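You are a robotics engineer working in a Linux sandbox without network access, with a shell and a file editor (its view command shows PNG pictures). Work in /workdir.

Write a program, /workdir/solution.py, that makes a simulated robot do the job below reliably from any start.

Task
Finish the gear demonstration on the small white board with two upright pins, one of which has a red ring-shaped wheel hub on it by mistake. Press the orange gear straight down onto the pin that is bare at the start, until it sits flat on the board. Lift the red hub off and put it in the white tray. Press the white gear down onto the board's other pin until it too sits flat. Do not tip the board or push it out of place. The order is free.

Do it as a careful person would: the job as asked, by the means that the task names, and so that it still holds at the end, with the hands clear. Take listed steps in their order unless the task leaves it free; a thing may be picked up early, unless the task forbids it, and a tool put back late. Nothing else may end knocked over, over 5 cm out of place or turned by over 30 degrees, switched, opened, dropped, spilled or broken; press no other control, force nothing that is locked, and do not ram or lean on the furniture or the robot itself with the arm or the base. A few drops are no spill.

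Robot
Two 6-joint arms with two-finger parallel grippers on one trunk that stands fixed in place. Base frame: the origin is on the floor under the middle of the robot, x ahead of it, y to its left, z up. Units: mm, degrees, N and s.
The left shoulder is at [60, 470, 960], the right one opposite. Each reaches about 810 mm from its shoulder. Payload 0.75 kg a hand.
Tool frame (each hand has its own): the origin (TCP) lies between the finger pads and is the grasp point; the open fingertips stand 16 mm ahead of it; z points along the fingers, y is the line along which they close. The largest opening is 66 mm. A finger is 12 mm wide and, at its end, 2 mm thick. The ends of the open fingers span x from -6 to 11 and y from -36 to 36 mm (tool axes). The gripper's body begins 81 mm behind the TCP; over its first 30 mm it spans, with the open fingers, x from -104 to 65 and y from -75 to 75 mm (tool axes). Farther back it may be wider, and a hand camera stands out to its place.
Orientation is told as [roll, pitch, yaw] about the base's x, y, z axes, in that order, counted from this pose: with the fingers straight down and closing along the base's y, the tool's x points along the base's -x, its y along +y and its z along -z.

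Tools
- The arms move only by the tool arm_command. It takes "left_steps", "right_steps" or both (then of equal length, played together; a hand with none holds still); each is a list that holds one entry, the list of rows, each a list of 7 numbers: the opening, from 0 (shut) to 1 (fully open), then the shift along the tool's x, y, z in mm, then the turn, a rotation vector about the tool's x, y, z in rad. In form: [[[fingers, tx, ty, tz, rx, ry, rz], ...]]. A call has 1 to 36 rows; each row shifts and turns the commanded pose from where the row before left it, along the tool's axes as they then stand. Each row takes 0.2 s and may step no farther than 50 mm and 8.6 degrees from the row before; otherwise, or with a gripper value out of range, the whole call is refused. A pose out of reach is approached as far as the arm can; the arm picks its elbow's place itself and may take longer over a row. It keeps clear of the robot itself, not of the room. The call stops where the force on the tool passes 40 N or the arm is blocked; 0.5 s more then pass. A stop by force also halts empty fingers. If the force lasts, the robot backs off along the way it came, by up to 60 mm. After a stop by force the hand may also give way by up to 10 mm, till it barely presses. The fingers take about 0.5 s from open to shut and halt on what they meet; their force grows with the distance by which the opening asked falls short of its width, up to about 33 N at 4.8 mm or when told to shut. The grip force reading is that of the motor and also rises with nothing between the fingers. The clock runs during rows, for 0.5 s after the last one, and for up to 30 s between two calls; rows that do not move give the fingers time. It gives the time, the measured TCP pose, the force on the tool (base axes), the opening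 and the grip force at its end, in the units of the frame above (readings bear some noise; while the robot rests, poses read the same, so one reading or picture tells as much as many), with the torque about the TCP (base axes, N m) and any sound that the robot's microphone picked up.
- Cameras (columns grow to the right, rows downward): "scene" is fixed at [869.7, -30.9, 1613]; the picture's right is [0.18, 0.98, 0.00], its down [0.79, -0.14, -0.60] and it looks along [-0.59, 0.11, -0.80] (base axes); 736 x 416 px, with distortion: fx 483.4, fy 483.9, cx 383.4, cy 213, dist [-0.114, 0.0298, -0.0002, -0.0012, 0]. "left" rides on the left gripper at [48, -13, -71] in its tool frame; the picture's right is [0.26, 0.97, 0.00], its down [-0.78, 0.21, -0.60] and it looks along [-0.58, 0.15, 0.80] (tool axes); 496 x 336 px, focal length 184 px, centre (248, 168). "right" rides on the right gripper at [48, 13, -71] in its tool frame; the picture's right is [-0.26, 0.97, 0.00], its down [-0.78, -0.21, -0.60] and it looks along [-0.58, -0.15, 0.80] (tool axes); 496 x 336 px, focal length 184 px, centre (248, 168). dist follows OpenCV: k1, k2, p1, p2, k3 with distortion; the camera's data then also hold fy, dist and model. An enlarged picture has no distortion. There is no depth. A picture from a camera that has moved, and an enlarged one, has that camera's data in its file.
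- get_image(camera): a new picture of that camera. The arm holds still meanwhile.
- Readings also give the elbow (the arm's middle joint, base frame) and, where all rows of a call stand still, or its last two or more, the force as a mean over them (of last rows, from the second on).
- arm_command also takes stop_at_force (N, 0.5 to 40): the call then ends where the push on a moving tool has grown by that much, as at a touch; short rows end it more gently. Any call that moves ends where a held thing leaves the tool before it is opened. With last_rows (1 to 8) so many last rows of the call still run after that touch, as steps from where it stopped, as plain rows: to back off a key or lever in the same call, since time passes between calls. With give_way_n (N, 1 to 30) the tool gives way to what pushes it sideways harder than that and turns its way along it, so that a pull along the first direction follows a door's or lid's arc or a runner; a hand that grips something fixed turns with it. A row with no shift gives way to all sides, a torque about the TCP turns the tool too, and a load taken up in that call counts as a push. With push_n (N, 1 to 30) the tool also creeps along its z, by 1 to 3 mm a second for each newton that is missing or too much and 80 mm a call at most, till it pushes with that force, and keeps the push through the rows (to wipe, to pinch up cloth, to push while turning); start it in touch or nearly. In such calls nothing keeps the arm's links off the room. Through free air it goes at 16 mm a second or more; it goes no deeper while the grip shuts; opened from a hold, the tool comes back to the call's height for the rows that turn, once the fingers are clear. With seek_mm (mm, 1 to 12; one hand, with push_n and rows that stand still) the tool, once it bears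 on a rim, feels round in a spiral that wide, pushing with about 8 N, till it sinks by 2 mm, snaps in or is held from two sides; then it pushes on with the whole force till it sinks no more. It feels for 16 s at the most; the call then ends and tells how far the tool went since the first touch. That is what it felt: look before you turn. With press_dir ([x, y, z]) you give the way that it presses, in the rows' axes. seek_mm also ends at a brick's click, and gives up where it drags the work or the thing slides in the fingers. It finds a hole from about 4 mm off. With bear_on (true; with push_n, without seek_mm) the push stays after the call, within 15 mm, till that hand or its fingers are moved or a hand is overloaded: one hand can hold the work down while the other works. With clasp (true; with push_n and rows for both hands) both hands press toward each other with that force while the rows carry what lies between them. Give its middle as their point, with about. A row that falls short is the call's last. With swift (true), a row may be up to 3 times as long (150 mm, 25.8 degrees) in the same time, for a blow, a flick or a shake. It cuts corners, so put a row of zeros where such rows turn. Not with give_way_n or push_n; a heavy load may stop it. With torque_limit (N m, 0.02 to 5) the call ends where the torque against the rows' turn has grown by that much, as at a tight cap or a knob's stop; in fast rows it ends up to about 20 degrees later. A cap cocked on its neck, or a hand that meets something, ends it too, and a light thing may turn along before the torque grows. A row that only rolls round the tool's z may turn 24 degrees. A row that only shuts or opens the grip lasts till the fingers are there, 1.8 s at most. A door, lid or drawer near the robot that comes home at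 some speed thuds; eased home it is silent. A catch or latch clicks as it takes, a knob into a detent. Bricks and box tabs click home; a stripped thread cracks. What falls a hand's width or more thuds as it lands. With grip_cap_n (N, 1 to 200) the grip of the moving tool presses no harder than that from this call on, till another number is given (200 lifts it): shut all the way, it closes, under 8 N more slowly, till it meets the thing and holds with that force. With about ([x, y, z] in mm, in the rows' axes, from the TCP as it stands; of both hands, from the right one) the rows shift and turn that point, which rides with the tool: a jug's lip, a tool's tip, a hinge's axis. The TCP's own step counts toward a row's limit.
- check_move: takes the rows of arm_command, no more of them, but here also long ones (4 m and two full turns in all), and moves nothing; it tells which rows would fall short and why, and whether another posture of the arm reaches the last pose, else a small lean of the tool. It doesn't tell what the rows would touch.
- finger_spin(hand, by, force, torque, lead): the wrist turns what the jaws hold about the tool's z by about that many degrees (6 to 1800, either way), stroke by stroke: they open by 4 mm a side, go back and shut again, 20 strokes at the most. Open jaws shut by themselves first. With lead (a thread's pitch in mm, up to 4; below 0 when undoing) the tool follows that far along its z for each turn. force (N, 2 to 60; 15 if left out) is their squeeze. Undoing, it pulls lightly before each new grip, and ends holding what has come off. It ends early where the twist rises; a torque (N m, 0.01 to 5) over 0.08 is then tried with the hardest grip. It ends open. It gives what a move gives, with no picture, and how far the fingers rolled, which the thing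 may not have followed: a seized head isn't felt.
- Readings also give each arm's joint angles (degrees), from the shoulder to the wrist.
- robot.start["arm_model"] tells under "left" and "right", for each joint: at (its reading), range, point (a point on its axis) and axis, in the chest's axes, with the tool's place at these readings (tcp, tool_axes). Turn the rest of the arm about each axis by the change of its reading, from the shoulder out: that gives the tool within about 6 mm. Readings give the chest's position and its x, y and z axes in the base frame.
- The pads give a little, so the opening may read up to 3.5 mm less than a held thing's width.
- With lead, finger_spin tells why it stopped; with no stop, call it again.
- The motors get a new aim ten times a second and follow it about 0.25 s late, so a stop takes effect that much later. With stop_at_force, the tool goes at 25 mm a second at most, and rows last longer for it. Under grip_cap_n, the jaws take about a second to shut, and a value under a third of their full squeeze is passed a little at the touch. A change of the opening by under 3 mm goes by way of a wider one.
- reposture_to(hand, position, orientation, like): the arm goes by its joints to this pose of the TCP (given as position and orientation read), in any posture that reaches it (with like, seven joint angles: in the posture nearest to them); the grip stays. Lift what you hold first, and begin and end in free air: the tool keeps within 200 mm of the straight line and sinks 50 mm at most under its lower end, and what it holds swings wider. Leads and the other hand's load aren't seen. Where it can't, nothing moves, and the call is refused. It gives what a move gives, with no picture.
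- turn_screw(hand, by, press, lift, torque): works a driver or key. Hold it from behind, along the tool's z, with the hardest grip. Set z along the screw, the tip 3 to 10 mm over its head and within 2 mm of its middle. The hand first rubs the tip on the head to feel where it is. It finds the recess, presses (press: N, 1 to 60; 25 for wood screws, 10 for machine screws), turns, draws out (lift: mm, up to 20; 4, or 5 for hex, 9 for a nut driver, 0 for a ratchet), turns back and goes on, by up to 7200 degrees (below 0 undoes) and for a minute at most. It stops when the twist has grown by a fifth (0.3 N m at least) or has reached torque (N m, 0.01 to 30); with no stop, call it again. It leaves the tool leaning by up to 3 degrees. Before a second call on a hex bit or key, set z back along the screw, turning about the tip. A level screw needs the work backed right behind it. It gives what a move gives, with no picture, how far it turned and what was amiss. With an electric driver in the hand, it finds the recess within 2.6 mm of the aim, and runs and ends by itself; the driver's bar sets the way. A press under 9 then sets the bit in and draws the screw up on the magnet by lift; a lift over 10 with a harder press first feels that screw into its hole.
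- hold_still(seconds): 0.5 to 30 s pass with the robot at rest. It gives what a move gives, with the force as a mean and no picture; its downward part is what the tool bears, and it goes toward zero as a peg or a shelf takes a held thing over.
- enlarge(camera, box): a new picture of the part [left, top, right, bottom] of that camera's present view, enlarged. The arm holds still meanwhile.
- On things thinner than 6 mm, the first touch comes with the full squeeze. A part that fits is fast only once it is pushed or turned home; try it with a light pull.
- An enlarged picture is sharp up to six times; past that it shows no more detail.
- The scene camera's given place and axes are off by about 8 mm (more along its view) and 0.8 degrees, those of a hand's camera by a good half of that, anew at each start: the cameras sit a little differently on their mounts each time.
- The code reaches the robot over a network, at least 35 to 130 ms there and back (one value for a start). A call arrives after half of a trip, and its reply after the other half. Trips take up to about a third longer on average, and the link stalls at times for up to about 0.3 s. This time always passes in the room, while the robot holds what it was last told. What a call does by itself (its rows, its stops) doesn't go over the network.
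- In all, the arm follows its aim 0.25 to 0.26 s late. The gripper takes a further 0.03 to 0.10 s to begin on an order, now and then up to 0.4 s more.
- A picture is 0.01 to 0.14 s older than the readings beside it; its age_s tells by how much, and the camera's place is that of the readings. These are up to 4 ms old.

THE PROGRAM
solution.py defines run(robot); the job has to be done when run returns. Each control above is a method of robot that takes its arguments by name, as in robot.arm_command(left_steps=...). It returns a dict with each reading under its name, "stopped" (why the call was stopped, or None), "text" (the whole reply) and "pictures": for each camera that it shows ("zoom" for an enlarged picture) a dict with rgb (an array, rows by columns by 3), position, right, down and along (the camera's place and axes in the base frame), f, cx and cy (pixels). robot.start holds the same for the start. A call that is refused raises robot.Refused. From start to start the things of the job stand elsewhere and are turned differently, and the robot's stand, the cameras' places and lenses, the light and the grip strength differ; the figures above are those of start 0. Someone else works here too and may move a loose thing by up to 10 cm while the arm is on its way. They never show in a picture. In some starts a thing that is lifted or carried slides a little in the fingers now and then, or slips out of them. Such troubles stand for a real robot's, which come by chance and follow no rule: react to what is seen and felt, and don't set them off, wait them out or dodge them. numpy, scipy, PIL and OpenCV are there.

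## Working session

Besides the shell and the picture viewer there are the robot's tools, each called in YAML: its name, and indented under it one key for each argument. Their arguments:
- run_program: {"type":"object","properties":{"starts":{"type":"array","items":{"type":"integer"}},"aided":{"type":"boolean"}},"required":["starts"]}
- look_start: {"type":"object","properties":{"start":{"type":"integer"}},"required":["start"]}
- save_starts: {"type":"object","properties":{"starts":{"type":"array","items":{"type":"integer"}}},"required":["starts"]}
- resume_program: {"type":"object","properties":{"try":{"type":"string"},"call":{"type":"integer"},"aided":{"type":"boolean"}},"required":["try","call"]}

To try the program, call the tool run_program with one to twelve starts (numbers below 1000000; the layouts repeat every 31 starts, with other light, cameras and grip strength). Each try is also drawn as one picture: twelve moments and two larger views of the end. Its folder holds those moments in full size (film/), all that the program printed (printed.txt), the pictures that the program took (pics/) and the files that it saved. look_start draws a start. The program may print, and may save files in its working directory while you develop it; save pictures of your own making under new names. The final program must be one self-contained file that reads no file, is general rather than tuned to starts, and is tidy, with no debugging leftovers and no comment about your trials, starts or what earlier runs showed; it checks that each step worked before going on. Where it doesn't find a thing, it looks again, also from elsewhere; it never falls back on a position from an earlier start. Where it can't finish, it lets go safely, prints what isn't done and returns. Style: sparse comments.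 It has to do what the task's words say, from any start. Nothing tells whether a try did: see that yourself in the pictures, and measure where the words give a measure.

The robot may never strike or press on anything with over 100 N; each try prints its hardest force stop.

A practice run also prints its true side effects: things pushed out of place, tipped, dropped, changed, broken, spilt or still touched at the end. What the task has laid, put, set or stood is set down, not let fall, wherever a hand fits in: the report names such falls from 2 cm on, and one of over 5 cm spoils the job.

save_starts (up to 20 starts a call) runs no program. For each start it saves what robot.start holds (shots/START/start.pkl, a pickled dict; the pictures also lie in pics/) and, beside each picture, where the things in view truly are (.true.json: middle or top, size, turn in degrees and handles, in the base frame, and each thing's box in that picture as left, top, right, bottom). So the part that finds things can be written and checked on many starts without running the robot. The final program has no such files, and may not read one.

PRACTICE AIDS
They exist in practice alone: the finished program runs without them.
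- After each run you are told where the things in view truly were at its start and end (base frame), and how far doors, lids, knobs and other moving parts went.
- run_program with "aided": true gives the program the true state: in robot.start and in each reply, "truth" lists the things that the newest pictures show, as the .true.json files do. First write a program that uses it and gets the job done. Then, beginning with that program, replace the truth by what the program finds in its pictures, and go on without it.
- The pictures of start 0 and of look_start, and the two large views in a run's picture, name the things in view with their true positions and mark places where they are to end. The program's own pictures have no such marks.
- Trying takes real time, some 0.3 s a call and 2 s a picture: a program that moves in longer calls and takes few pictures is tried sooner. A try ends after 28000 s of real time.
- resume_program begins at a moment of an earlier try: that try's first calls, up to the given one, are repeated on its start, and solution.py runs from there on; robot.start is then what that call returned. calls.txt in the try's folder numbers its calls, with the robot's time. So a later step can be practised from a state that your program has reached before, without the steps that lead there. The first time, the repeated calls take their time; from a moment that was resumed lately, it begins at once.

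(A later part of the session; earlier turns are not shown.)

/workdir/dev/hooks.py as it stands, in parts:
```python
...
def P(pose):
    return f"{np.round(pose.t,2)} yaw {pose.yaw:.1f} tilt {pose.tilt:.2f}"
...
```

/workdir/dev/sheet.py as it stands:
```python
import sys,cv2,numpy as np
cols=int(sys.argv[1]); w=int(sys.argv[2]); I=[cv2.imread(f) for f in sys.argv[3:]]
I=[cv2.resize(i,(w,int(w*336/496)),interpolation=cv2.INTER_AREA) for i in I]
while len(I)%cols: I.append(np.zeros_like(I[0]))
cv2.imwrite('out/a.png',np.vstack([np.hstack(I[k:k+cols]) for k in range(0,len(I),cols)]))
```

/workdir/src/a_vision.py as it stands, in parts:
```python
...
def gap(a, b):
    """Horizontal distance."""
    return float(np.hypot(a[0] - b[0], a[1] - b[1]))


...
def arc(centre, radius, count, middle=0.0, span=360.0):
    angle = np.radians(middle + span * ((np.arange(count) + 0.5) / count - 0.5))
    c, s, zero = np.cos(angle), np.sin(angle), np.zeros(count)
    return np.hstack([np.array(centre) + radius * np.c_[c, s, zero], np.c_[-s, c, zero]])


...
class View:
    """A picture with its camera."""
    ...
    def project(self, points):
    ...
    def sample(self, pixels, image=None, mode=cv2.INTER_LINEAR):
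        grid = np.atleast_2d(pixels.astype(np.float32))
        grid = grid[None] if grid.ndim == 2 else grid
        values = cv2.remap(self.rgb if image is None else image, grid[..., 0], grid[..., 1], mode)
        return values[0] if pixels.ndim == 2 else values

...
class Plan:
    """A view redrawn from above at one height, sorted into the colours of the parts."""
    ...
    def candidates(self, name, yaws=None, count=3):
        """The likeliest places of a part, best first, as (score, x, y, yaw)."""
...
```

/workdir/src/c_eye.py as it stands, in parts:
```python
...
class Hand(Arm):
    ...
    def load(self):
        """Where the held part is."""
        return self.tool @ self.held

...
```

```bash
cd /workdir && python dev/rep.py '016_*' && grep -n "" runs/016_start22/trace.txt | sed -n '/MOUNT/,$p' | grep -n "MOUNT" ; awk '$1>130 && $1<195' runs/016_start22/trace.txt | cut -c1-190 | head -90
```

```text
== 016_start1  133.9  pics 43
   (515,70,0,0)@0.0 [L orange 15] MOUNT@22.0:3looks RELE(514,70,0,0)@32.0 [L hub 25] [R hub 10] PICK@66.8:1looks [L white 25] MOUN(514,69,0,0)@121.5 MOUNT@110.8:4looks
   low #35b0.72 cpu 7
== 016_start12  105.5  pics 37
   (347,170,0,0)@0.0 [L orange 10] MOUNT@24.9:4looks [L hub 20] PICK@44.1:1looks spot@73.2white [L white 10] MOUN(346,169,0,0)@92.1 MOUNT@84.7:3looks RELE(346,170,0,0)@94.1
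   low #23w0.18 cpu 12
== 016_start13  153.0  pics 52
   (572,170,0,0)@0.0 [L orange 15] MOUN(571,170,0,0)@33.8 MOUNT@23.2:4looks RELE(570,170,0,0)@36.0 [L hub 25] PICK(570,169,-1,0)@53.5 [R hub 30] PICK@76.7:1looks [L white 20] MOUN(571,169,-1,0)@122.0 MOUN(570,169,-1,0)@138.2 MOUN(569,170,-1,0)@139.9 MOUNT@116.6:7looks RELE(569,169,-1,0)@141.9
   low #41b0.75 cpu 9
== 016_start17  293.0  pics 80
   (422,120,0,0)@0.0 spot@11.4tray spot@25.9orange spot@28.6orange spot@77.0orange [L orange 15] 94.3 !! FAIL in pick the orange is not where it was LET_GO@94.3 spot@100.0orange [L orange 25] MOUN(423,119,0,0)@140.6 MOUN(423,118,0,0)@143.8 MOUN(424,118,0,0)@145.3 MOUN(425,117,0,0)@148.3 MOUNT@112.5:12looks RELE(424,116,0,0)@153.2 [L orange 10] PICK(425,115,1,0)@169.8 MOUN(424,115,1,0)@178.4 MOUNT@171.2:4looks [L hub 20] PICK(425,114,1,0)@198.2 [R hub 30] PICK@220.1:1looks spot@254.7white [L white 10] MOUNT@266.4:4looks
   low #2o0.02 #3o0.21 #4o0.57 #7o0.09 #8o0.07 #35b0.72 #59t0.70 #63w0.14 #78b0.71 cpu 76
== 016_start22  254.8  pics 112
   (530,-72,0,0)@0.0 spot@11.8board spot@26.7orange [R orange 15] MOUNT@40.5:4looks RELE(531,-75,1,0)@53.3 [R hub 25] PICK@60.1:1looks spot@92.4white [L white 10] [R white 25] MOUN(532,-75,0,0)@146.2 OVERFALSE@158.4 OVERFALSE@163.4 OVERFALSE@166.1 OVERFALSE@186.6 186.6 !! FAIL in mount the board cannot be made out under the gear MOUNT@134.6:14looks LET_GO@186.6 [R white 25] MOUN(531,-75,0,0)@220.8 MOUN(530,-75,0,0)@243.5 MOUNT@213.7:9looks
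   low #1b0.35 #3o0.12 #27w0.10 #52b0.74 #55b0.65 #67b0.68 #70b0.73 #73b0.73 #79b0.65 #86b0.70 cpu 42
== 016_start30  150.6  pics 47
   (564,170,0,0)@0.0 [L orange 30] MOUNT@23.2:4looks [L hub 20] PICK(564,169,0,0)@54.3 [R hub 30] PICK@77.4:1looks [L white 20] MOUN(565,172,1,0)@127.9 MOUN(564,172,1,0)@136.5 MOUNT@121.5:5looks RELE(565,172,1,0)@138.5 RELE(568,175,1,0)@142.6
   low #9o0.74 #43w0.73 cpu 7
1:40:  40.5 MOUNT right
132:171: 134.6 MOUNT right
264:303: 213.7 MOUNT right
 131.1      r n5 tool [413.5  37.2 922.2] cmd-read [-0. -1.  1.] F [2.3 2.9 5.9] w 61.8
 131.1        TRUE gear (419.0, 27.0, 905.0, -134.0, 0)
 132.8      r n5 tool [413.4  37.2 921.8] cmd-read [ 0.1 -1.   1.4] F [-0.3 -1.9  4.8] w 48.7
 132.8        TRUE gear (417.0, 29.0, 950.0, -133.0, 1)
 134.6      r n6 tool [412.1  38.2 966.8] cmd-read [ 0.2 -0.  31.2] F [-0.4 -0.5 -8.8] w 48.7 move err [-1.3  1.   5.6] [ 0.5 -0.1 -0. ]
 134.6   #34 white q 0.92 s 0.09 [413.8   40.29 945.46] yaw -10.7 tilt 0.67 d [-1.1  0.9  0.3] 0.0s
 134.6 MOUNT right
 134.6        TRUE gear (559.0, -75.0, 940.0, -147.0, 0)
 137.3      r n10 tool [555.7 -67.3 956.3] cmd-read [ 3.6 -1.   8.7] F [-21.2 -17.5  -5. ] w 48.7 move err [-0.61 -0.6  -4.59] [-0.2  0.1  0.1]
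 137.3   #35 white q 0.92 s 0.23 [557.83 -66.35 934.49] yaw -25.0 tilt 0.20 d [ 0. -0.  0.] 0.0s
 137.3   #36 orange q 0.92 s 0.22 [498.6  -67.55 906.66] yaw -3.8 tilt 0.26 d [-1.5 -1.3 -1.3] 0.0s
 137.3   #37 board q 0.90 s 0.30 [528.98 -67.65 899.61] yaw 2.7 tilt 0.40 d [-1.2 -1.  -0.4] 0.1s
 137.3   OVER board True load-goal [ 0.96 -0.27 26.82] tilt 0.21 held [ 7.44 -0.37 20.71] rise -2.9 [-3.61  2.13  2.37]
 137.3        TRUE gear (558.0, -76.0, 930.0, -147.0, 0)
 140.2      r n10 tool [554.4 -67.5 947.2] cmd-read [0.6 1.  4.4] F [-12.7 -12.1   0.6] w 48.7 settle err [-0.51 -0.46 -3.16] [-0.1  0.   0.1]
 140.2   #38 white q 0.95 s 0.22 [556.39 -66.52 925.55] yaw -25.1 tilt 0.25 d [-0. -0. -0.] 0.0s
 140.2   #39 orange q 0.94 s 0.17 [498.35 -66.97 907.15] yaw -3.6 tilt 0.33 d [-0.4  0.2 -0.8] 0.0s
 140.2   #40 board q 0.98 s 0.17 [529.12 -67.15 900.93] yaw 2.8 tilt 0.30 d [ 0.6 -1.5  0.9] 0.1s
 140.2   OVER board True load-goal [-0.6 -0.9 17.7] tilt 0.26 held [ 7.49 -0.38 20.7 ] rise -2.7 [-3.57  1.91  2.36]
 140.2        TRUE gear (558.0, -74.0, 932.0, -147.0, 0)
 143.2      r n10 tool [554.4 -65.9 949.5] cmd-read [1.2 0.1 4.4] F [4.4 3.4 6.5] w 48.7 settle err [-0.77  0.69 -0.92] [-0.2  0.2  0. ]
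 143.2   #41 white q 0.92 s 0.26 [556.07 -64.74 927.68] yaw -25.1 tilt 0.17 d [0. 0. 0.] 0.0s
 143.2   #42 orange q 0.90 s 0.19 [498.4  -66.72 907.09] yaw -3.6 tilt 0.52 d [-0.7  1.6 -0.9] 0.0s
 143.2   #43 board q 0.81 s 0.19 [528.75 -67.23 901.04] yaw 2.7 tilt 0.47 d [ 0.4 -1.6  1. ] 0.1s
 143.2   OVER board True load-goal [-0.49  0.79 19.48] tilt 0.36 held [ 7.44 -0.37 20.72] rise -2.9 [-3.62  2.09  2.37]
 143.2        TRUE gear (559.0, -74.0, 931.0, -147.0, 0)
 146.2      r n10 tool [555.7 -65.5 947.8] cmd-read [-0.3 -0.6  6.5] F [5.3 3.9 5.2] w 48.7 settle err [ 1.05  1.11 -2.6 ] [-0.2  0.3  0. ]
 146.2   #44 white q 0.96 s 0.23 [557.17 -64.46 926.37] yaw -25.1 tilt 0.25 d [ 0.  0. -0.] 0.0s
 146.2   #45 orange q 0.93 s 0.19 [498.24 -66.94 907.38] yaw -3.8 tilt 0.13 d [-0.4  1.4 -0.6] 0.0s
 146.2   #46 board q 0.78 s 0.19 [528.62 -67.05 900.87] yaw 2.7 tilt 0.42 d [ 0.4 -1.4  0.9] 1.8s
 146.2   OVER board True load-goal [ 0.5   1.04 18.2 ] tilt 0.04 held [ 7.41 -0.38 20.74] rise -3.1 [-3.64  1.81  2.4 ]
 146.2        TRUE gear (501.0, -75.0, 912.0, 8.0, 0)
 146.2        TRUE gear (559.0, -74.0, 935.0, -147.0, 0)
 146.2        TRUE gear board (532.0, -75.0, 913.0, 0.0, 0)
 150.9      r n10 tool [555.2 -66.4 951.6] cmd-read [-0.  -0.1  4. ] F [1.7 2.1 5.7] w 48.7 settle err [0.31 0.12 1.2 ] [ 0.1 -0.2  0.1]
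 150.9   #47 white q 0.95 s 0.24 [557.16 -65.13 929.98] yaw -25.1 tilt 0.28 d [-0.1 -0.1  0. ] 0.0s
 150.9   #48 orange q 0.93 s 0.19 [498.82 -67.34 906.84] yaw -4.2 tilt 0.39 d [-0.   0.8 -1.2] 0.0s
 150.9   #49 board q 0.84 s 0.21 [528.92 -67.64 900.01] yaw 2.2 tilt 0.22 d [ 0.1 -0.9  0. ] 0.1s
 150.9   OVER board True load-goal [ 0.3   1.3  21.99] tilt 0.39 held [ 7.5  -0.37 20.66] rise -3.1 [-3.78  1.64  2.47]
 150.9        TRUE gear (558.0, -75.0, 933.0, -148.0, 1)
 153.9      r n10 tool [555.3 -66.8 949.6] cmd-read [-0.  -0.6  5.4] F [-5.8 -5.6  1.7] w 48.7 settle err [ 0.21  0.57 -0.76] [ 0.   0.2 -0.2]
 153.9   #50 white q 0.94 s 0.23 [557.09 -65.46 927.75] yaw -25.3 tilt 0.19 d [ 0.1  0.  -0. ] 0.0s
 153.9   #51 orange q 0.90 s 0.18 [498.89 -67.14 906.77] yaw -4.3 tilt 0.34 d [-0.1  1.5 -1.2] 0.0s
 153.9   #52 board q 0.74 s 0.20 [529.21 -67.62 900.79] yaw 2.2 tilt 0.14 d [ 0.4 -1.4  0.8] 1.8s
 153.9   OVER board True load-goal [-0.02  0.99 20.03] tilt 0.51 held [ 7.45 -0.37 20.72] rise -2.8 [-3.65  2.05  2.39]
 153.9        TRUE gear (558.0, -76.0, 932.0, -148.0, 0)
 158.4      r n10 tool [555.1 -67.8 949.3] cmd-read [ 0.1 -0.1  6.1] F [5.6 4.1 4.8] w 48.7 settle err [-0.08 -0.17 -1.09] [-0.2  0.  -0. ]
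 158.4   #53 white q 0.93 s 0.22 [556.73 -66.73 927.41] yaw -25.2 tilt 0.19 d [-0.  0. -0.] 0.0s
 158.4   #54 orange q 0.89 s 0.18 [498.42 -67.55 907.38] yaw -4.2 tilt 0.12 d [-0.7  1.3 -0.6] 0.0s
 158.4   #55 board q 0.65 s 0.17 [528.81 -67.92 900.75] yaw 2.3 tilt 0.06 d [ 0.4 -1.4  0.7] 1.9s
 158.4   OVER board False load-goal [ 0.29 -1.38 20.05] tilt 0.30 held [ 7.45 -0.35 20.74] rise -2.1 [-3.56  2.11  2.34]
 158.4 LOCATE right board
 158.4        TRUE gear (531.0, -78.0, 953.0, -148.0, 0)
 162.0      r n5 tool [527.5 -69.6 970.6] cmd-read [-1.5 -0.6 28.2] F [20.6 18.2  2.3] w 48.7 move err [ 1.2  -1.29  5.52] [ 0.2 -0.4 -0.2]
 162.0   #56 board q 0.88 s 0.18 [529.29 -66.42 901.22] yaw 2.4 tilt 0.07 d [0.9 0.1 1.2] 0.1s
 162.0        TRUE gear (560.0, -74.0, 943.0, -147.0, 0)
 163.4      r n3 tool [556.6 -65.9 959.4] cmd-read [ 1.4 -1.4  9. ] F [-20.7 -17.1  -6.1] w 48.7 move err [ 1.14  0.46 -1.48] [-0.1  0.   0.3]
 163.4   #57 white q 0.92 s 0.23 [558.51 -64.6  937.81] yaw -24.8 tilt 0.09 d [-0. -0.  0.] 0.0s
 163.4   #58 orange q 0.95 s 0.29 [498.8 -67.8 906.6] yaw -4.4 tilt 0.12 d [-0.6 -0.1 -1.4] 0.0s
 163.4   #59 board q 1.00 s 2.64 [529.25 -68.13 899.55] yaw 2.1 tilt 0.07 d [-0.1 -1.7 -0.4] 0.1s
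 163.4   OVER board False load-goal [ 1.21  0.63 29.81] tilt 0.09 held [ 7.48 -0.35 20.69] rise -3.4 [-3.5   2.09  2.31]
 163.4 LOCATE right board
 163.4        TRUE gear (530.0, -76.0, 949.0, -148.0, 0)
 164.8      r n3 tool [526.5 -67.5 966.2] cmd-read [-1.3 -2.2 29.6] F [20.5 17.6  2.3] w 48.7 move err [-0.73  0.79  1.2 ] [ 0.  -0.2 -0. ]
 164.8   #60 board q 0.81 s 0.19 [529.45 -66.63 900.05] yaw 2.4 tilt 0.12 d [ 0.1 -0.2  0.1] 0.1s
 164.8        TRUE gear (559.0, -73.0, 943.0, -147.0, 0)
 166.1      r n3 tool [555.5 -65.7 959.2] cmd-read [ 2.3 -2.8  9.4] F [-21.7 -16.9  -5.4] w 48.7 move err [-0.05  0.93 -1.7 ] [-0.1  0.4 -0.3]
 166.1   #61 white q 0.88 s 0.26 [557.45 -64.7  937.53] yaw -25.2 tilt 0.33 d [ 0.1  0.  -0.1] 0.0s
 166.1   #62 orange q 0.96 s 0.26 [498.97 -68.07 906.33] yaw -4.3 tilt 0.06 d [-0.5 -0.  -1.7] 0.0s
 166.1   #63 board q 1.00 s 2.79 [529.59 -68.43 899.4 ] yaw 2.1 tilt 0.19 d [ 0.2 -1.7 -0.6] 0.1s
 166.1   OVER board False load-goal [ 0.09  0.88 29.53] tilt 0.33 held [ 7.45 -0.38 20.77] rise -3.4 [-3.43  2.19  2.28]
 166.1 LOCATE right board
 166.1        TRUE gear (530.0, -77.0, 951.0, -148.0, 0)
 167.5      r n3 tool [526.3 -68.9 967.4] cmd-read [-0.7 -2.5 28.6] F [20.5 18.3  2.9] w 48.7 move err [-1.04 -0.34  2.36] [ 0.1 -0.   0.1]
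 167.5   #64 board q 0.95 s 0.17 [529.27 -66.73 899.77] yaw 2.4 tilt 0.03 d [-0.2  0.  -0.2] 0.1s
 167.5        TRUE gear (558.0, -74.0, 941.0, -147.0, 0)
 168.9      r n3 tool [554.6 -66.6 957.1] cmd-read [ 3.7 -2.4 11. ] F [-20.7 -16.8  -6.2] w 48.7 move err [-0.74  0.   -3.84] [ 0.1  0.2 -0.2]
 168.9   #65 white q 0.96 s 0.24 [556.49 -65.38 935.45] yaw -25.2 tilt 0.22 d [-0.  0.  0.] 0.0s
 168.9   #66 orange q 0.91 s 0.23 [498.76 -67.87 906.64] yaw -4.3 tilt 0.17 d [-0.5  0.1 -1.4] 0.0s
 168.9   #67 board q 0.68 s 0.36 [530.11 -67.01 897.98] yaw 1.1 tilt 1.54 d [ 0.8 -0.3 -2. ] 1.7s
 168.9   OVER board True load-goal [-0.62  1.33 28.76] tilt 1.70 held [ 7.45 -0.34 20.77] rise -1.8 [-4.12  3.52  2.57]
 168.9        TRUE gear (558.0, -76.0, 930.0, -147.0, 2)
 173.2      r n10 tool [554.3 -68.  948.7] cmd-read [ 0.4 -0.7  5.5] F [1.2 2.  4.5] w 48.7 settle err [-0.38 -0.06 -1.78] [-0.1 -0.2  0.3]
 173.2   #68 white q 0.90 s 0.21 [556.26 -66.8  926.68] yaw -24.7 tilt 0.24 d [-0. -0.  0.] 0.0s
 173.2   #69 orange q 0.91 s 0.14 [497.37 -67.69 909.97] yaw -4.0 tilt 1.58 d [-1.2  0.2  2. ] 0.0s
 173.2   #70 board q 0.73 s 0.15 [528.77 -67.59 900.91] yaw 2.4 tilt 0.63 d [ 0.4 -0.8  0.9] 1.7s
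 173.2   OVER board True load-goal [-0.04 -0.48 17.49] tilt 2.19 held [ 7.48 -0.37 20.73] rise -3.1 [-3.73  1.51  2.48]
 173.2        TRUE gear (558.0, -76.0, 931.0, -147.0, 1)
 177.6      r n10 tool [554.7 -67.5 947.3] cmd-read [ 0.7 -0.2  8.1] F [-21.  -17.8  -3.8] w 48.7 settle err [-0.39 -0.52 -3.14] [-0.5  0.5 -0.2]
 177.6   #71 white q 0.97 s 0.23 [556.49 -66.35 925.62] yaw -25.1 tilt 0.60 d [0.  0.1 0. ] 0.0s
```

```bash
cd /workdir && R=runs/016_start22; python dev/sheet.py 3 640 $R/fit037.jpg $R/fit040.jpg $R/fit046.jpg $R/fit055.jpg $R/fit059.jpg $R/fit067.jpg
```

```text
(no output)
```

View /workdir/out/a.png

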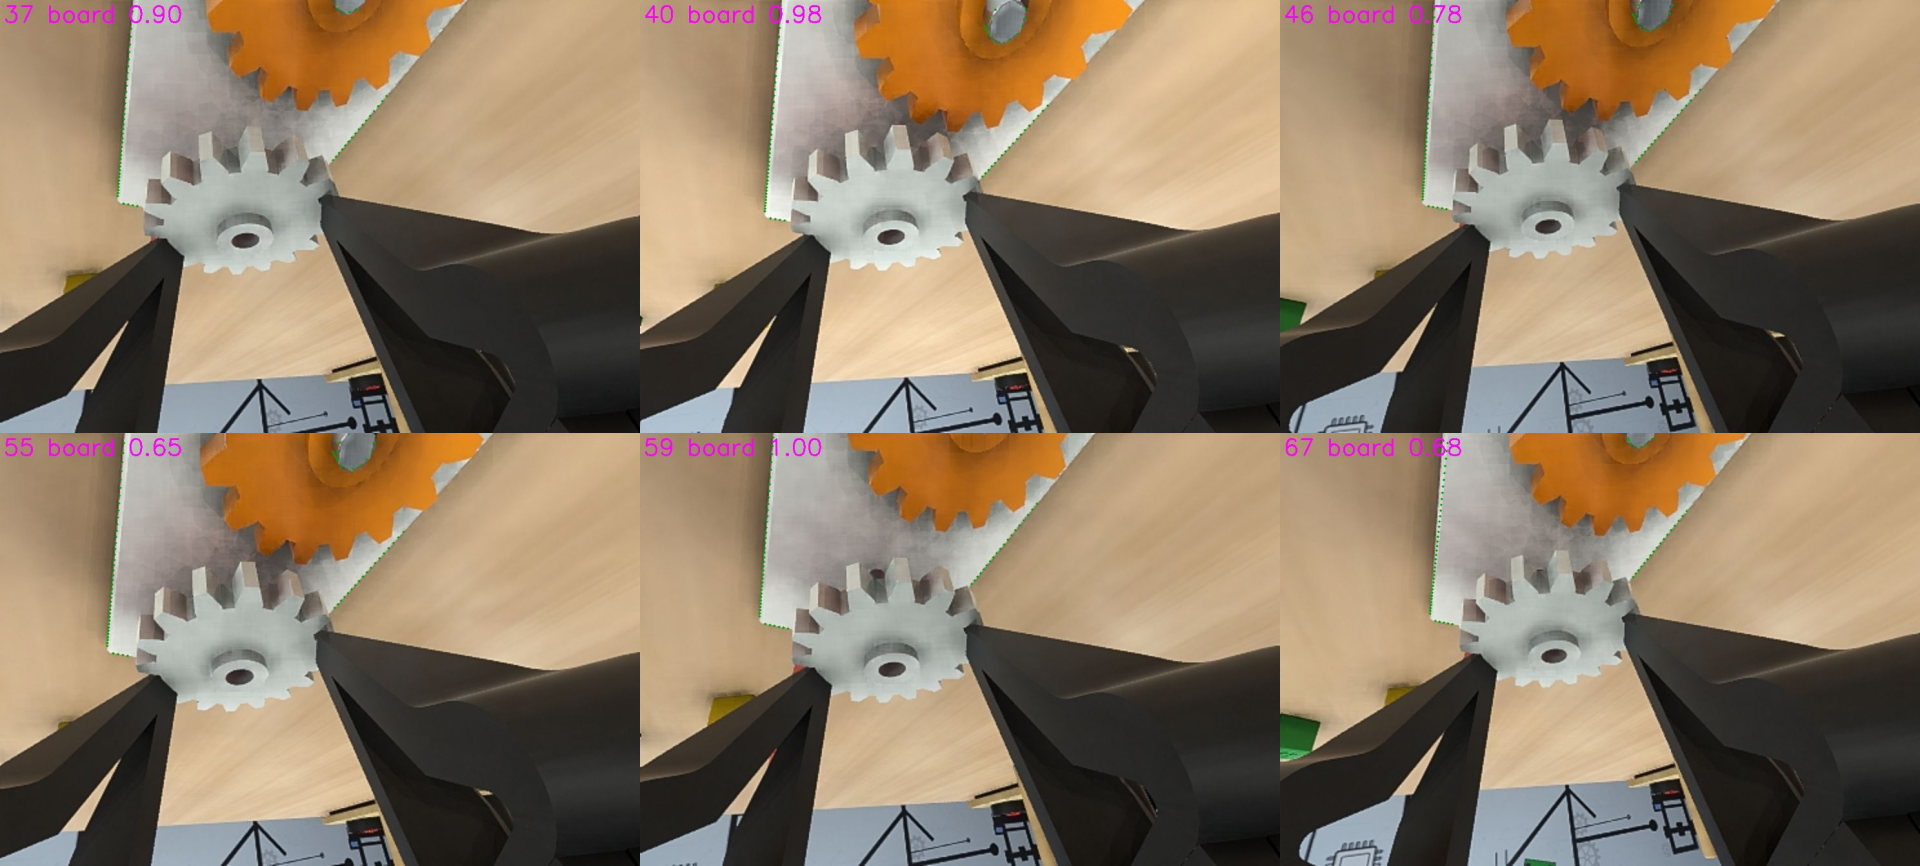

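```bash
cd /workdir && R=runs/016_start17; awk '$1>111 && $1<156' $R/trace.txt | grep -v "orange q" | cut -c1-170 | head -80; python dev/sheet.py 3 640 $R/fit013.jpg $R/fit025.jpg $R/fit027.jpg $R/fit029.jpg $R/fit031.jpg $R/fit035.jpg
```

```text
 112.5      l n6 tool [496.7  19.7 959.7] cmd-read [ 1.1 -3.9 46.1] F [ -0.5   0.8 -10.1] w 48.7 move err [-0.6   0.5   0.21] [-0.  -0.  -0.3]
 112.5 MOUNT left
 112.5        TRUE gear (396.0, 116.0, 946.0, 49.0, 0)
 115.0      l n8 tool [395.1 112.8 961.9] cmd-read [ 3.6 -1.  23.7] F [ 13.9 -13.5   1.3] w 48.7 move err [-1.56 -3.39  2.95] [ 0.2 -0.  -0.1]
 115.0   #13 board q 0.92 s 0.09 [424.83 116.22 900.25] yaw 0.1 tilt 0.42 d [-3.   1.6  0.2] 0.1s
 115.0   OVER board True load-goal [ 1.67 -4.13 33.45] tilt 0.59 held [ 7.21  0.16 18.65] rise 1.0 [ 0.84 -0.25 -0.06]
 115.0        TRUE gear (398.0, 121.0, 933.0, 50.0, 0)
 117.9      l n10 tool [396.6 117.4 948.7] cmd-read [ 1.2 -2.5  6.1] F [ 3.  -1.7  6.6] w 48.7 settle err [2.45 0.02 0.26] [-0.2 -0.1 -0. ]
 117.9   #15 board q 0.93 s 0.06 [422.72 115.97 900.2 ] yaw -0.2 tilt 0.64 d [-2.5 -0.5  0.2] 0.5s
 117.9   OVER board True load-goal [ 6.21  0.56 20.25] tilt 0.43 held [ 7.19  0.2  18.69] rise 1.1 [ 1.23  0.22 -0.25]
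 117.9        TRUE gear (392.0, 122.0, 932.0, 50.0, 0)
 121.3      l n10 tool [391.5 118.4 947.7] cmd-read [ 1.6 -3.8  6.9] F [0.8 1.4 5.2] w 48.7 settle err [ 0.39  1.29 -0.79] [0.1 0.1 0.4]
 121.3   #17 board q 0.87 s 0.06 [422.16 115.82 900.23] yaw -0.3 tilt 0.23 d [-0.  -0.2  0.2] 0.1s
 121.3   OVER board True load-goal [ 1.02  1.32 19.28] tilt 0.45 held [ 7.18  0.2  18.7 ] rise 0.9 [ 1.13  0.42 -0.19]
 121.3        TRUE gear (392.0, 120.0, 933.0, 50.0, 0)
 124.2      l n10 tool [391.7 116.8 948.4] cmd-read [ 1.  -3.1  6.8] F [ 2.5 -2.   7.3] w 48.7 settle err [ 0.66 -0.33 -0.1 ] [ 0.1  0.  -0.1]
 124.2   #19 board q 0.94 s 0.06 [422.16 116.27 900.02] yaw -0.2 tilt 0.11 d [0.  0.3 0. ] 0.1s
 124.2   OVER board True load-goal [ 0.99 -0.06 19.97] tilt 0.16 held [ 7.18  0.2  18.7 ] rise 0.9 [ 1.2   0.35 -0.23]
 124.2        TRUE gear (392.0, 121.0, 933.0, 50.0, 0)
 127.2      l n10 tool [391.1 117.8 948.4] cmd-read [ 1.3 -3.8  6.8] F [-0.1  1.1  5.5] w 48.7 settle err [ 0.02  0.51 -0.11] [-0.1  0.1  0. ]
 127.2   #21 board q 0.84 s 0.07 [421.87 115.97 899.77] yaw -0.3 tilt 0.08 d [-0.3 -0.2 -0.2] 0.1s
 127.2   OVER board True load-goal [ 0.5   1.02 20.1 ] tilt 0.21 held [ 7.19  0.21 18.68] rise 1.1 [ 1.15  0.4  -0.21]
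 127.2        TRUE gear (393.0, 120.0, 934.0, 49.0, 0)
 130.2      l n10 tool [391.8 117.2 949.7] cmd-read [ 0.4 -3.5  5.5] F [ 1.9 -1.4  6. ] w 48.7 settle err [1.   0.04 1.22] [ 0.1 -0.1 -0.1]
 130.2   #23 board q 0.80 s 0.06 [422.18 116.01 900.01] yaw -0.1 tilt 0.18 d [ 0.3 -0.   0. ] 0.4s
 130.2   OVER board True load-goal [ 1.51  0.32 21.32] tilt 0.06 held [ 7.2   0.2  18.64] rise 1.1 [ 1.26  0.27 -0.26]
 130.2        TRUE gear (393.0, 120.0, 933.0, 50.0, 0)
 133.4      l n10 tool [391.8 117.  948.5] cmd-read [ 0.2 -3.6  6.2] F [ 2.2 -0.8  5.8] w 48.7 settle err [0.67 0.1  0.04] [-0.1 -0.1 -0.1]
 133.4   #25 board q 0.98 s 0.06 [422.29 115.91 900.09] yaw -0.2 tilt 0.13 d [0.1 0.1 0.1] 0.1s
 133.4   OVER board True load-goal [ 1.48  0.16 19.99] tilt 0.07 held [ 7.16  0.2  18.72] rise 1.0 [ 1.21  0.39 -0.23]
 136.4      l n10 tool [391.2 116.8 948.9] cmd-read [ 0.6 -3.2  5.8] F [ 0.9 -1.   6. ] w 48.7 settle err [ 0.04 -0.33  0.42] [ 0.1 -0.  -0. ]
 136.4   #27 board q 0.91 s 0.06 [422.16 115.9  899.82] yaw -0.2 tilt 0.08 d [-0.1 -0.1 -0.2] 0.1s
 136.4   OVER board True load-goal [ 0.56 -0.1  20.5 ] tilt 0.18 held [ 7.18  0.22 18.7 ] rise 1.2 [ 1.21  0.31 -0.24]
 136.4        TRUE gear (392.0, 120.0, 926.0, 50.0, 0)
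 138.3      l n5 tool [390.5 117.  941.9] cmd-read [ 0.7 -3.3  5. ] F [ 2.3 -1.4  7.9] w 48.7
 138.3        TRUE gear (393.0, 119.0, 913.0, 50.0, 0)
 140.6      l n8 tool [391.3 115.6 928.4] cmd-read [ 0.5 -2.   3.1] F [ 1.3 -1.8 10.6] w 48.7
 140.6        TRUE gear (393.0, 119.0, 912.0, 50.0, 0)
 140.6   #29 board q 0.86 s 0.14 [423.26 114.83 893.09] yaw -0.5 tilt 1.34 d [ 1.1 -1.  -6.9] 1.9s
 140.6   OVER board True load-goal [-0.32 -0.58  6.36] tilt 1.40 held [ 7.24  0.23 18.65] rise 7.6 [0.01 0.41 0.34]
 140.6        TRUE gear (394.0, 118.0, 912.0, 50.0, 0)
 140.6        TRUE wheel hub (451.0, 116.0, 913.0, 0.0, 0)
 140.6        TRUE gear board (423.0, 119.0, 913.0, 0.0, 0)
 143.8      l n3 tool [392.3 114.8 935. ] cmd-read [-0.5 -1.2 -0.1] F [-0.4 -1.  12.9] w 48.7
 143.8   #31 board q 0.82 s 0.18 [424.13 114.66 899.9 ] yaw -0.5 tilt 1.42 d [ 0.3 -0.8 -0.1] 0.1s
 143.8   OVER board True load-goal [-0.16 -0.92  6.1 ] tilt 2.66 held [ 7.28  0.24 18.6 ] rise 7.0 [-1.25  0.14  0.95]
 143.8        TRUE wheel hub (451.0, 115.0, 913.0, 0.0, 0)
 143.8        TRUE gear board (423.0, 118.0, 913.0, 0.0, 0)
 145.3      l n3 tool [392.8 114.  934.1] cmd-read [-1.  -0.4 -2.8] F [ 3.3 -4.1 17. ] w 48.7
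 145.3   #33 board q 0.78 s 0.15 [425.47 114.04 898.4 ] yaw -0.5 tilt 1.72 d [ 0.6 -1.1 -1.6] 1.7s
 145.3   OVER board True load-goal [-0.29 -0.93  6.42] tilt 4.05 held [ 7.29  0.23 18.61] rise 7.6 [-2.42 -1.    1.5 ]
 145.3        TRUE gear (395.0, 117.0, 912.0, 50.0, 0)
 145.3        TRUE wheel hub (452.0, 114.0, 913.0, 0.0, 0)
 145.3        TRUE gear board (424.0, 118.0, 913.0, 0.0, 0)
 148.3      l n3 tool [393.5 113.1 934.7] cmd-read [-1.7  0.5 -5.8] F [ 3.5 -5.2 19.5] w 48.7
 148.3   #35 board q 0.72 s 0.28 [427.69 112.99 898.73] yaw -0.6 tilt 0.93 d [ 1.2 -1.1 -1.3] 1.6s
 148.3   OVER board True load-goal [-0.88 -0.96  8.29] tilt 3.80 held [ 7.35  0.21 18.57] rise 9.3 [-2.43 -0.07  1.55]
 148.3        TRUE gear (395.0, 116.0, 912.0, 50.0, 0)
 148.3        TRUE wheel hub (453.0, 114.0, 913.0, 0.0, 0)
 148.3        TRUE gear board (425.0, 117.0, 913.0, 0.0, 0)
 152.2      l n3 tool [394.  112.6 936.4] cmd-read [-2.2  1.  -8.8] F [ 2.  -1.1 19.9] w 48.7
 152.2 RELEASE left
 152.2        TRUE gear (396.0, 116.0, 913.0, 50.0, 0)
 153.2      l n2 tool [394.1 112.4 936.6] cmd-read [ 2.1 -3.6 11.9] F [-1.3  0.9  4.1] w 48.7
 153.2        TRUE gear (395.0, 115.0, 912.0, 50.0, 0)
 153.2        TRUE wheel hub (452.0, 113.0, 913.0, 0.0, 0)
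 153.2        TRUE gear board (424.0, 116.0, 913.0, 0.0, 0)
 155.3      l n4 tool [394.3 112.4 936.9] cmd-read [ 1.9 -3.6 11.6] F [-5.6  4.4 -2.1] w 57.7
```

View /workdir/out/a.png

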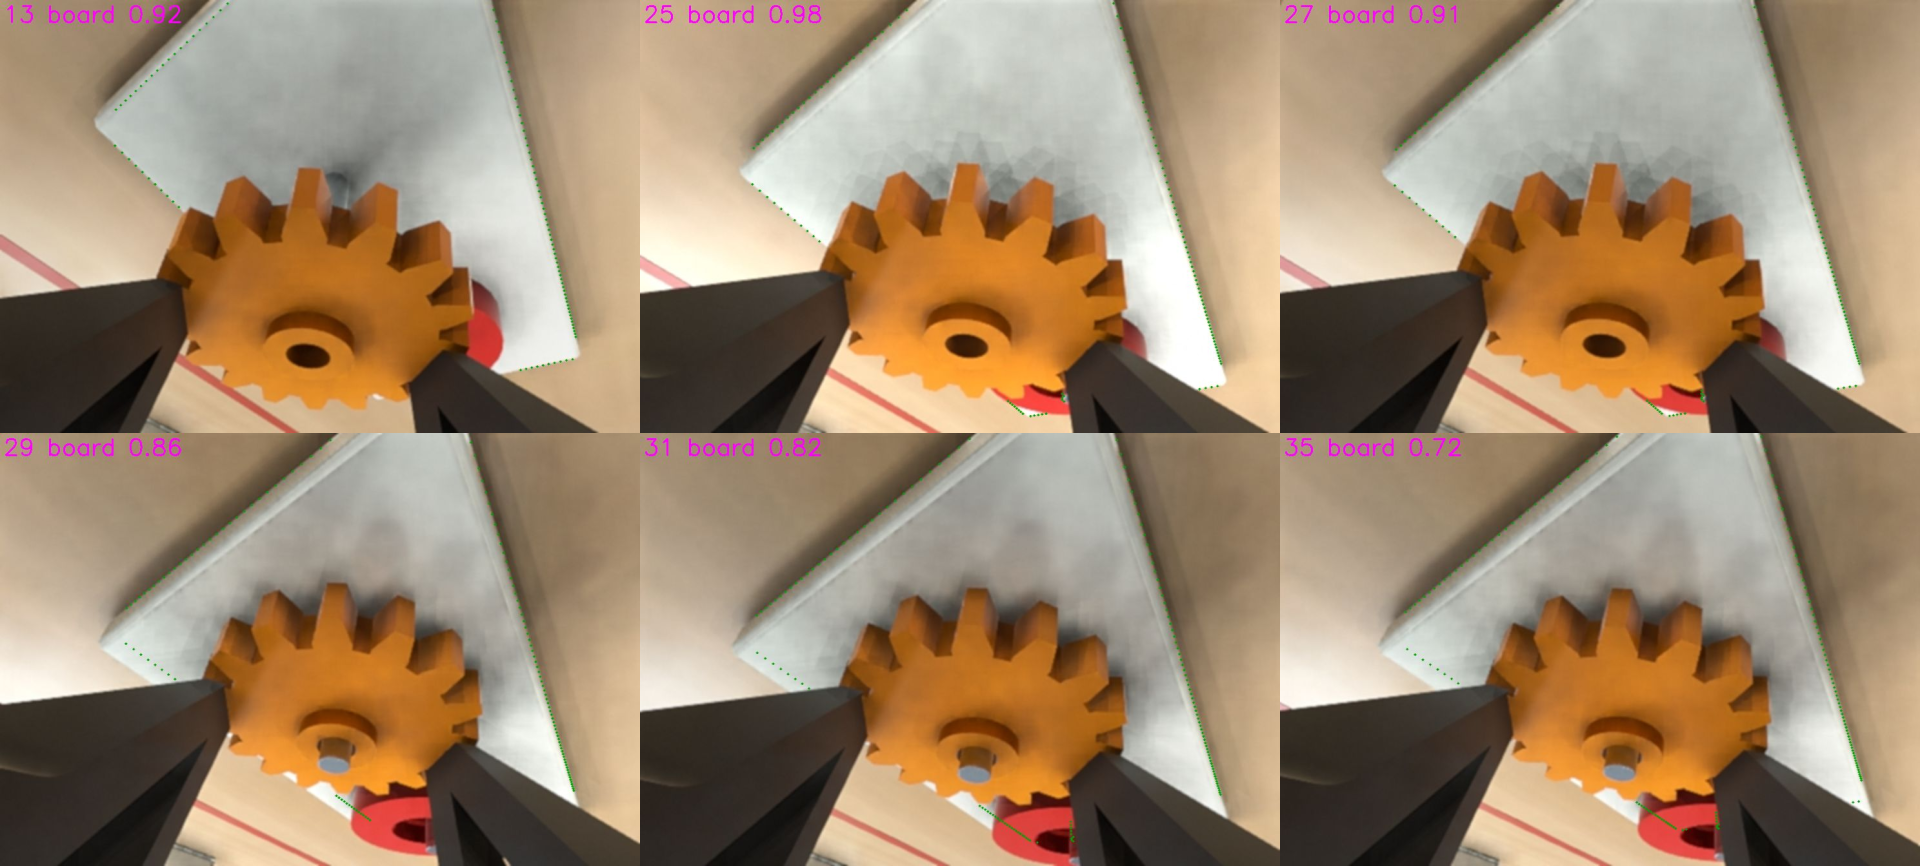

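```bash
cd /workdir && awk '$1>47 && $1<58' runs/016_start22/trace.txt | grep -v " q " | cut -c1-150; echo; awk '$1>121 && $1<146' runs/016_start30/trace.txt | grep -v " q " | cut -c1-150
```

```text
  48.4      r n10 tool [498.2 -63.5 947.9] cmd-read [ 1.1 -0.   4.2] F [4.3 4.  5.2] w 48.5 settle err [-0.2   0.02 -0.06] [0.2 0.2 0. ]
  48.4   OVER board True load-goal [-0.1   0.04 20.85] tilt 0.32 held [ 5.01 -0.4  18.73] rise -2.1 [-3.13  2.61  2.15]
  48.4        TRUE gear (499.0, -72.0, 926.0, 8.0, 0)
  50.2      r n5 tool [498.4 -63.1 940.2] cmd-read [ 1.  -0.5  3.8] F [4.4 4.5 5.9] w 48.5
  50.2        TRUE gear (499.0, -72.0, 913.0, 8.0, 0)
  52.1      r n7 tool [498.4 -62.6 926.6] cmd-read [ 1.  -1.6  3. ] F [ 0.6 -0.1  6.2] w 48.5
  52.1   OVER board True load-goal [ 0.19  0.8  -0.41] tilt 0.49 held [ 5.01 -0.42 18.75] rise -1.9 [-3.12  2.57  2.15]
  52.1 RELEASE right
  53.3      r n2 tool [498.5 -62.6 926.9] cmd-read [ 2.3 -0.  12.6] F [-9.  -8.4 -2.3] w 48.5
  53.3        TRUE gear (501.0, -74.0, 912.0, 9.0, 0)
  53.3        TRUE wheel hub (559.0, -76.0, 913.0, 0.0, 0)
  53.3        TRUE gear board (531.0, -75.0, 913.0, 1.0, 0)
  54.9      r n4 tool [498.4 -62.2 927.2] cmd-read [ 2.4 -0.4 12.3] F [-7.4 -7.9 -2.1] w 56.6
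  56.4      r n5 tool [499.2 -61.7 954.3] cmd-read [ 0.9  0.2 32.1] F [-0.2 -0.9 -8.4] w 56.6 move err [0.8 0.5 5.1] [ 0.2 -0.2 -0.3]
  56.4   in_place orange True [ 0.19  0.8  -0.41] yaw -6.7 tilt 0.49
  56.4 CHECK right orange

 121.5      l n6 tool [432.9 300.4 958.9] cmd-read [ 5.7 -2.2 24.6] F [  1.    1.  -11.2] w 48.4 move err [ 0.2  0.5 -1.4] [0.2 0.1 0. ]
 121.5 MOUNT left
 121.5        TRUE gear (589.0, 171.0, 941.0, -96.0, 1)
 124.9      l n12 tool [586.6 170.6 958.3] cmd-read [ 4.8 -3.5 16. ] F [-26.   13.5  -6.4] w 48.4 move err [-1.58  1.17 -1.38] [ 0.1  0.1 -0.1]
 124.9   OVER board True load-goal [-1.96  1.35 28.1 ] tilt 0.15 held [ 4.2   0.8  20.55] rise -1.1 [-0.92  1.58  0.04]
 124.9        TRUE gear (591.0, 170.0, 929.0, -97.0, 1)
 127.9      l n10 tool [588.9 169.4 944.4] cmd-read [ 3.3 -2.2 14.5] F [-13.9   7.4  -0.8] w 48.1 settle err [-0.19 -0.22 -4.82] [0.2 0.4 0.3]
 127.9        TRUE gear (591.0, 169.0, 929.0, -97.0, 1)
 127.9   OVER board True load-goal [-0.02 -0.21 15.43] tilt 0.58 held [ 4.16  0.72 20.53] rise -1.1 [-0.91  1.68  0.03]
 127.9        TRUE gear (535.0, 171.0, 912.0, -133.0, 0)
 127.9        TRUE gear (592.0, 170.0, 934.0, -95.0, 0)
 127.9        TRUE gear board (565.0, 172.0, 913.0, 1.0, 0)
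 131.1      l n10 tool [589.7 169.7 950.2] cmd-read [ 2.6 -2.5 12.1] F [ 5.9 -2.5  7.1] w 48.1 settle err [0.55 0.25 1.  ] [-0.1 -0.  -0.1]
 131.1   OVER board True load-goal [ 0.04 -3.34 21.16] tilt 0.28 held [ 4.11  0.75 20.52] rise -1.1 [-0.95  1.72  0.04]
 131.1        TRUE gear (592.0, 173.0, 934.0, -95.0, 0)
 134.5      l n10 tool [589.5 172.7 949.5] cmd-read [ 3.6 -2.1 12. ] F [ 3.3 -0.4  6.4] w 48.1 settle err [-0.73 -0.25  0.33] [ 0.  -0.3 -0. ]
 134.5   OVER board True load-goal [ 0.1  -0.35 20.42] tilt 0.33 held [ 4.11  0.74 20.56] rise -1.0 [-0.94  1.61  0.04]
 134.5        TRUE gear (592.0, 173.0, 925.0, -95.0, 0)
 136.5      l n5 tool [589.3 172.3 940.9] cmd-read [ 3.7 -1.4 12.8] F [ 7.4 -3.   7.3] w 48.1
 136.5        TRUE gear (534.0, 171.0, 912.0, -133.0, 0)
 136.5        TRUE gear (592.0, 173.0, 913.0, -96.0, 0)
 136.5        TRUE gear board (564.0, 172.0, 913.0, 1.0, 0)
 138.5      l n7 tool [589.6 172.3 928.4] cmd-read [ 4.2 -0.7 11.7] F [1.3 0.1 6.3] w 48.1
 138.5   OVER board True load-goal [ 0.46 -0.69 -0.53] tilt 0.22 held [ 4.18  0.84 20.54] rise -0.8 [-0.92  1.76  0.03]
 138.5 RELEASE left
 138.5        TRUE gear (592.0, 172.0, 913.0, -96.0, 0)
 138.5        TRUE gear board (565.0, 172.0, 913.0, 1.0, 0)
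 142.6      l n2 tool [590.1 172.1 928.7] cmd-read [ 4.9 -1.8 20.2] F [-10.6   5.4  -0.3] w 48.1
 142.6        TRUE gear (538.0, 174.0, 912.0, -134.0, 0)
 142.6        TRUE gear (595.0, 174.0, 912.0, -95.0, 0)
 142.6        TRUE gear board (568.0, 175.0, 913.0, 1.0, 0)
 144.3      l n4 tool [590.1 171.4 928.5] cmd-read [ 4.9 -1.1 20.4] F [ 4.9 -1.7  3.3] w 57.3
 145.9      l n5 tool [590.2 171.4 951.4] cmd-read [ 4.  -1.6 45.3] F [ -0.6   0.2 -10.3] w 57.3 move err [0.1 0.  0.9] [0.1 0.1 0. ]
 145.9   in_place white True [ 0.46 -0.69 -0.53] yaw -21.4 tilt 0.22
 145.9 CHECK left white
```

```bash
cd /workdir && cat dev/t_scene.py; ls runs/016_start30/pics | head; python - <<'E'
import json
print(json.load(open('/workdir/shots/0/pics/000_scene.true.json')) if 0 else '')
import glob
print(glob.glob('/workdir/shots/0/*'), glob.glob('/workdir/shots/0/pics/*'))
E
```

```text
import sys,json,pickle,time,glob
exec(open('src/a_vision.py').read())
np.set_printoptions(precision=2,suppress=True,linewidth=200)
for s in sorted(int(p.split('/')[1]) for p in glob.glob('shots/*')):
    t=json.load(open(f'shots/{s}/pics/000_scene.true.json'))['things']
    d=pickle.load(open(f'shots/{s}/start.pkl','rb'))
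    g=sorted([x['centre'] for x in t if x['name']=='bored gear'],key=lambda c:c[1]); D={x['name']:x.get('centre',x.get('top')) for x in t}
    T=dict(orange=g[0],white=g[1],hub=D['wheel hub'],board=D['gear board'],tray=D['white sorting tray'])
    t0=time.time(); v=View(d['pictures']['scene']); P=Plan(v,(480,0),(270,560),910); o=f'{s:3d} '
    for k,c in T.items():
        C=P.candidates(k); e=gap(C[0][1:3],c)
        o+=f"{k} {C[0][0]:.2f}/{C[1][0]:.2f} e{e:3.0f}{'!!' if e>30 else '  '}"+(f' y{C[0][3]:3.0f} ' if k in('board','tray') else '')
    print(o,round(time.time()-t0,1))
000_left.json
000_left.png
000_right.json
000_right.png
000_scene.json
000_scene.png
003_scene.json
003_scene.png
006_zoom.json
006_zoom.png

['/workdir/shots/0/start.pkl', '/workdir/shots/0/pics'] ['/workdir/shots/0/pics/000_scene.png', '/workdir/shots/0/pics/000_left.json', '/workdir/shots/0/pics/000_left.png', '/workdir/shots/0/pics/000_scene.json', '/workdir/shots/0/pics/000_scene.true.json', '/workdir/shots/0/pics/000_right.true.json', '/workdir/shots/0/pics/000_right.png', '/workdir/shots/0/pics/000_left.true.json', '/workdir/shots/0/pics/000_right.json']
```

```bash
cd /workdir && cat > dev/t_col.py <<'E'
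import sys,json,pickle,time,glob
exec(open('src/a_vision.py').read())
np.set_printoptions(precision=2,suppress=True,linewidth=200)
tiles=[]
for s in sorted(int(p.split('/')[1]) for p in glob.glob('shots/*')):
    t=json.load(open(f'shots/{s}/pics/000_scene.true.json'))['things']
    d=pickle.load(open(f'shots/{s}/start.pkl','rb'))
    g=sorted([x['centre'] for x in t if x['name']=='bored gear'],key=lambda c:c[1]); D={x['name']:x.get('centre',x.get('top')) for x in t}
    T=dict(orange=g[0],white=g[1],hub=D['wheel hub'],board=D['gear board'],tray=D['white sorting tray'])
    v=View(d['pictures']['scene']); P=Plan(v,(480,0),(270,560),910); o=f'{s:3d} '
    for k,c in T.items():
        C=P.candidates(k); e=gap(C[0][1:3],c)
        o+=f"{k[0]} {C[0][0]:.2f}/{C[1][0]:.2f}{'!!' if e>35 else '  '}"
    C=P.candidates('orange')[0]
    px=v.project(arc(np.array([*C[1:3],910.]),16,24)[:,:3]); r,gg,b=np.median(v.sample(px),0)+4
    px=v.project(arc(np.array([*C[1:3],910.]),45,24)[:,:3]); W=np.median(v.sample(px),0)+4
    print(o,np.array([r,gg,b]).round(),W.round(),f'warm {np.log(r/b)-np.log(W[0]/W[2]):.2f} hue {(gg-b)/(r-b):.2f}')
E
python dev/t_col.py
```

```text
  0 o 1.00/0.48  w 1.00/0.62  h 1.00/0.32  b 0.98/0.59  t 1.00/0.54   [253. 162.  54.] [219. 175. 130.] warm 1.02 hue 0.54
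  1 o 1.00/0.32  w 1.00/0.56  h 1.00/0.25  b 0.97/0.58  t 1.00/0.55   [255. 172.  60.] [222. 191. 154.] warm 1.07 hue 0.58
  2 o 1.00/0.42  w 1.00/0.63  h 0.99/0.39  b 0.89/0.72  t 1.00/0.56   [252. 178.  75.] [225. 187. 148.] warm 0.79 hue 0.58
  3 o 0.99/0.31  w 1.00/0.55  h 1.00/0.26  b 0.97/0.58  t 1.00/0.61   [252. 186.  81.] [231. 200. 162.] warm 0.78 hue 0.61
  4 o 1.00/0.47  w 0.93/0.87  h 0.87/0.39  b 0.80/0.71  t 0.76/0.55   [246. 181.  80.] [223. 194. 164.] warm 0.81 hue 0.61
  5 o 1.00/0.39  w 1.00/0.62  h 0.99/0.40  b 0.88/0.62  t 0.99/0.67   [247. 174.  66.] [217. 191. 157.] warm 1.00 hue 0.60
  6 o 1.00/0.31  w 1.00/0.71  h 0.99/0.22  b 0.94/0.76  t 1.00/0.57   [259. 189.  66.] [259. 205. 150.] warm 0.83 hue 0.64
  7 o 0.98/0.48  w 1.00/0.61  h 1.00/0.50  b 0.91/0.69  t 0.89/0.47   [251. 195.  92.] [231. 212. 180.] warm 0.76 hue 0.65
  8 o 1.00/0.45  w 0.99/0.60  h 1.00/0.41  b 0.96/0.63  t 0.88/0.55   [259. 198.  68.] [232. 215. 181.] warm 1.09 hue 0.68
  9 o 0.82/0.38  w 1.00/0.56  h 0.99/0.42  b 0.96/0.57  t 1.00/0.59   [259. 184.  80.] [259. 196. 148.] warm 0.61 hue 0.58
 10 o 1.00/0.36  w 1.00/0.65  h 1.00/0.33  b 0.92/0.69  t 0.81/0.46   [251. 171.  64.] [196. 176. 151.] warm 1.11 hue 0.57
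 11 o 1.00/0.42  w 1.00/0.55  h 1.00/0.43  b 0.93/0.67  t 0.94/0.59   [251. 165.  52.] [194. 178. 141.] warm 1.24 hue 0.57
 12 o 0.99/0.47  w 0.99/0.54  h 0.97/0.37  b 0.93/0.75  t 1.00/0.63   [251. 168.  60.] [211. 179. 144.] warm 1.04 hue 0.56
 13 o 1.00/0.49  w 1.00/0.58  h 1.00/0.35  b 0.98/0.63  t 0.99/0.55   [259. 165.  43.] [211. 172. 134.] warm 1.33 hue 0.56
 14 o 1.00/0.26  w 1.00/0.57  h 0.99/0.23  b 0.97/0.60  t 1.00/0.56   [259. 170.  43.] [223. 188. 150.] warm 1.39 hue 0.59
 15 o 1.00/0.29  w 1.00/0.63  h 0.99/0.28  b 0.97/0.59  t 1.00/0.71   [251. 159.  41.] [194. 165. 135.] warm 1.44 hue 0.56
 16 o 0.97/0.45  w 1.00/0.53  h 1.00/0.42  b 0.97/0.57  t 1.00/0.62   [229. 182.  84.] [191. 178. 151.] warm 0.77 hue 0.67
 17 o 0.63/0.45  w 1.00/0.52  h 0.88/0.43  b 0.86/0.63  t 0.94/0.54   [257. 209. 114.] [257. 231. 186.] warm 0.49 hue 0.67
 18 o 1.00/0.48  w 0.91/0.53  h 0.88/0.48  b 0.77/0.71  t 0.76/0.50   [256. 160.  42.] [205. 171. 137.] warm 1.41 hue 0.55
 19 o 1.00/0.33  w 0.97/0.55  h 0.95/0.33  b 0.93/0.63  t 1.00/0.58   [212. 152.  61.] [193. 163. 129.] warm 0.84 hue 0.60
 20 o 1.00/0.27  w 1.00/0.61  h 0.99/0.26  b 0.91/0.60  t 1.00/0.71   [239. 168.  64.] [210. 177. 139.] warm 0.91 hue 0.60
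 21 o 0.83/0.41  w 0.99/0.59  h 1.00/0.37  b 0.98/0.72  t 0.97/0.63   [259. 208.  99.] [259. 231. 183.] warm 0.62 hue 0.68
 22 o 0.87/0.50  w 0.95/0.59!!h 0.96/0.41!!b 0.91/0.61!!t 0.75/0.54!! [243. 188.  91.] [229. 202. 163.] warm 0.64 hue 0.64
 23 o 1.00/0.32  w 1.00/0.61  h 1.00/0.33  b 0.96/0.67  t 0.90/0.51   [246. 154.  40.] [197. 161. 124.] warm 1.36 hue 0.55
 24 o 1.00/0.44  w 0.98/0.62  h 1.00/0.42  b 0.96/0.64  t 0.88/0.77   [259. 188.  76.] [248. 209. 169.] warm 0.84 hue 0.61
 25 o 0.98/0.27  w 0.99/0.59  h 0.99/0.25  b 0.97/0.58  t 1.00/0.56   [228. 163.  74.] [198. 172. 143.] warm 0.80 hue 0.58
 26 o 0.88/0.45  w 0.99/0.52  h 0.93/0.43  b 0.87/0.61  t 0.77/0.50   [250. 188.  94.] [237. 207. 174.] warm 0.66 hue 0.60
 27 o 1.00/0.45  w 1.00/0.58  h 0.99/0.43  b 0.97/0.59  t 1.00/0.61   [255. 173.  62.] [219. 187. 151.] warm 1.04 hue 0.57
 28 o 1.00/0.45  w 1.00/0.58  h 1.00/0.31  b 0.95/0.58  t 1.00/0.62   [251. 179.  68.] [218. 193. 161.] warm 1.00 hue 0.61
 29 o 1.00/0.31  w 1.00/0.59  h 1.00/0.28  b 0.95/0.69  t 0.77/0.53   [251. 168.  52.] [205. 170. 136.] warm 1.16 hue 0.58
 30 o 0.48/0.34  w 1.00/0.58  h 0.98/0.27  b 0.94/0.58  t 0.99/0.57   [254. 200. 108.] [244. 209. 166.] warm 0.47 hue 0.63
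```

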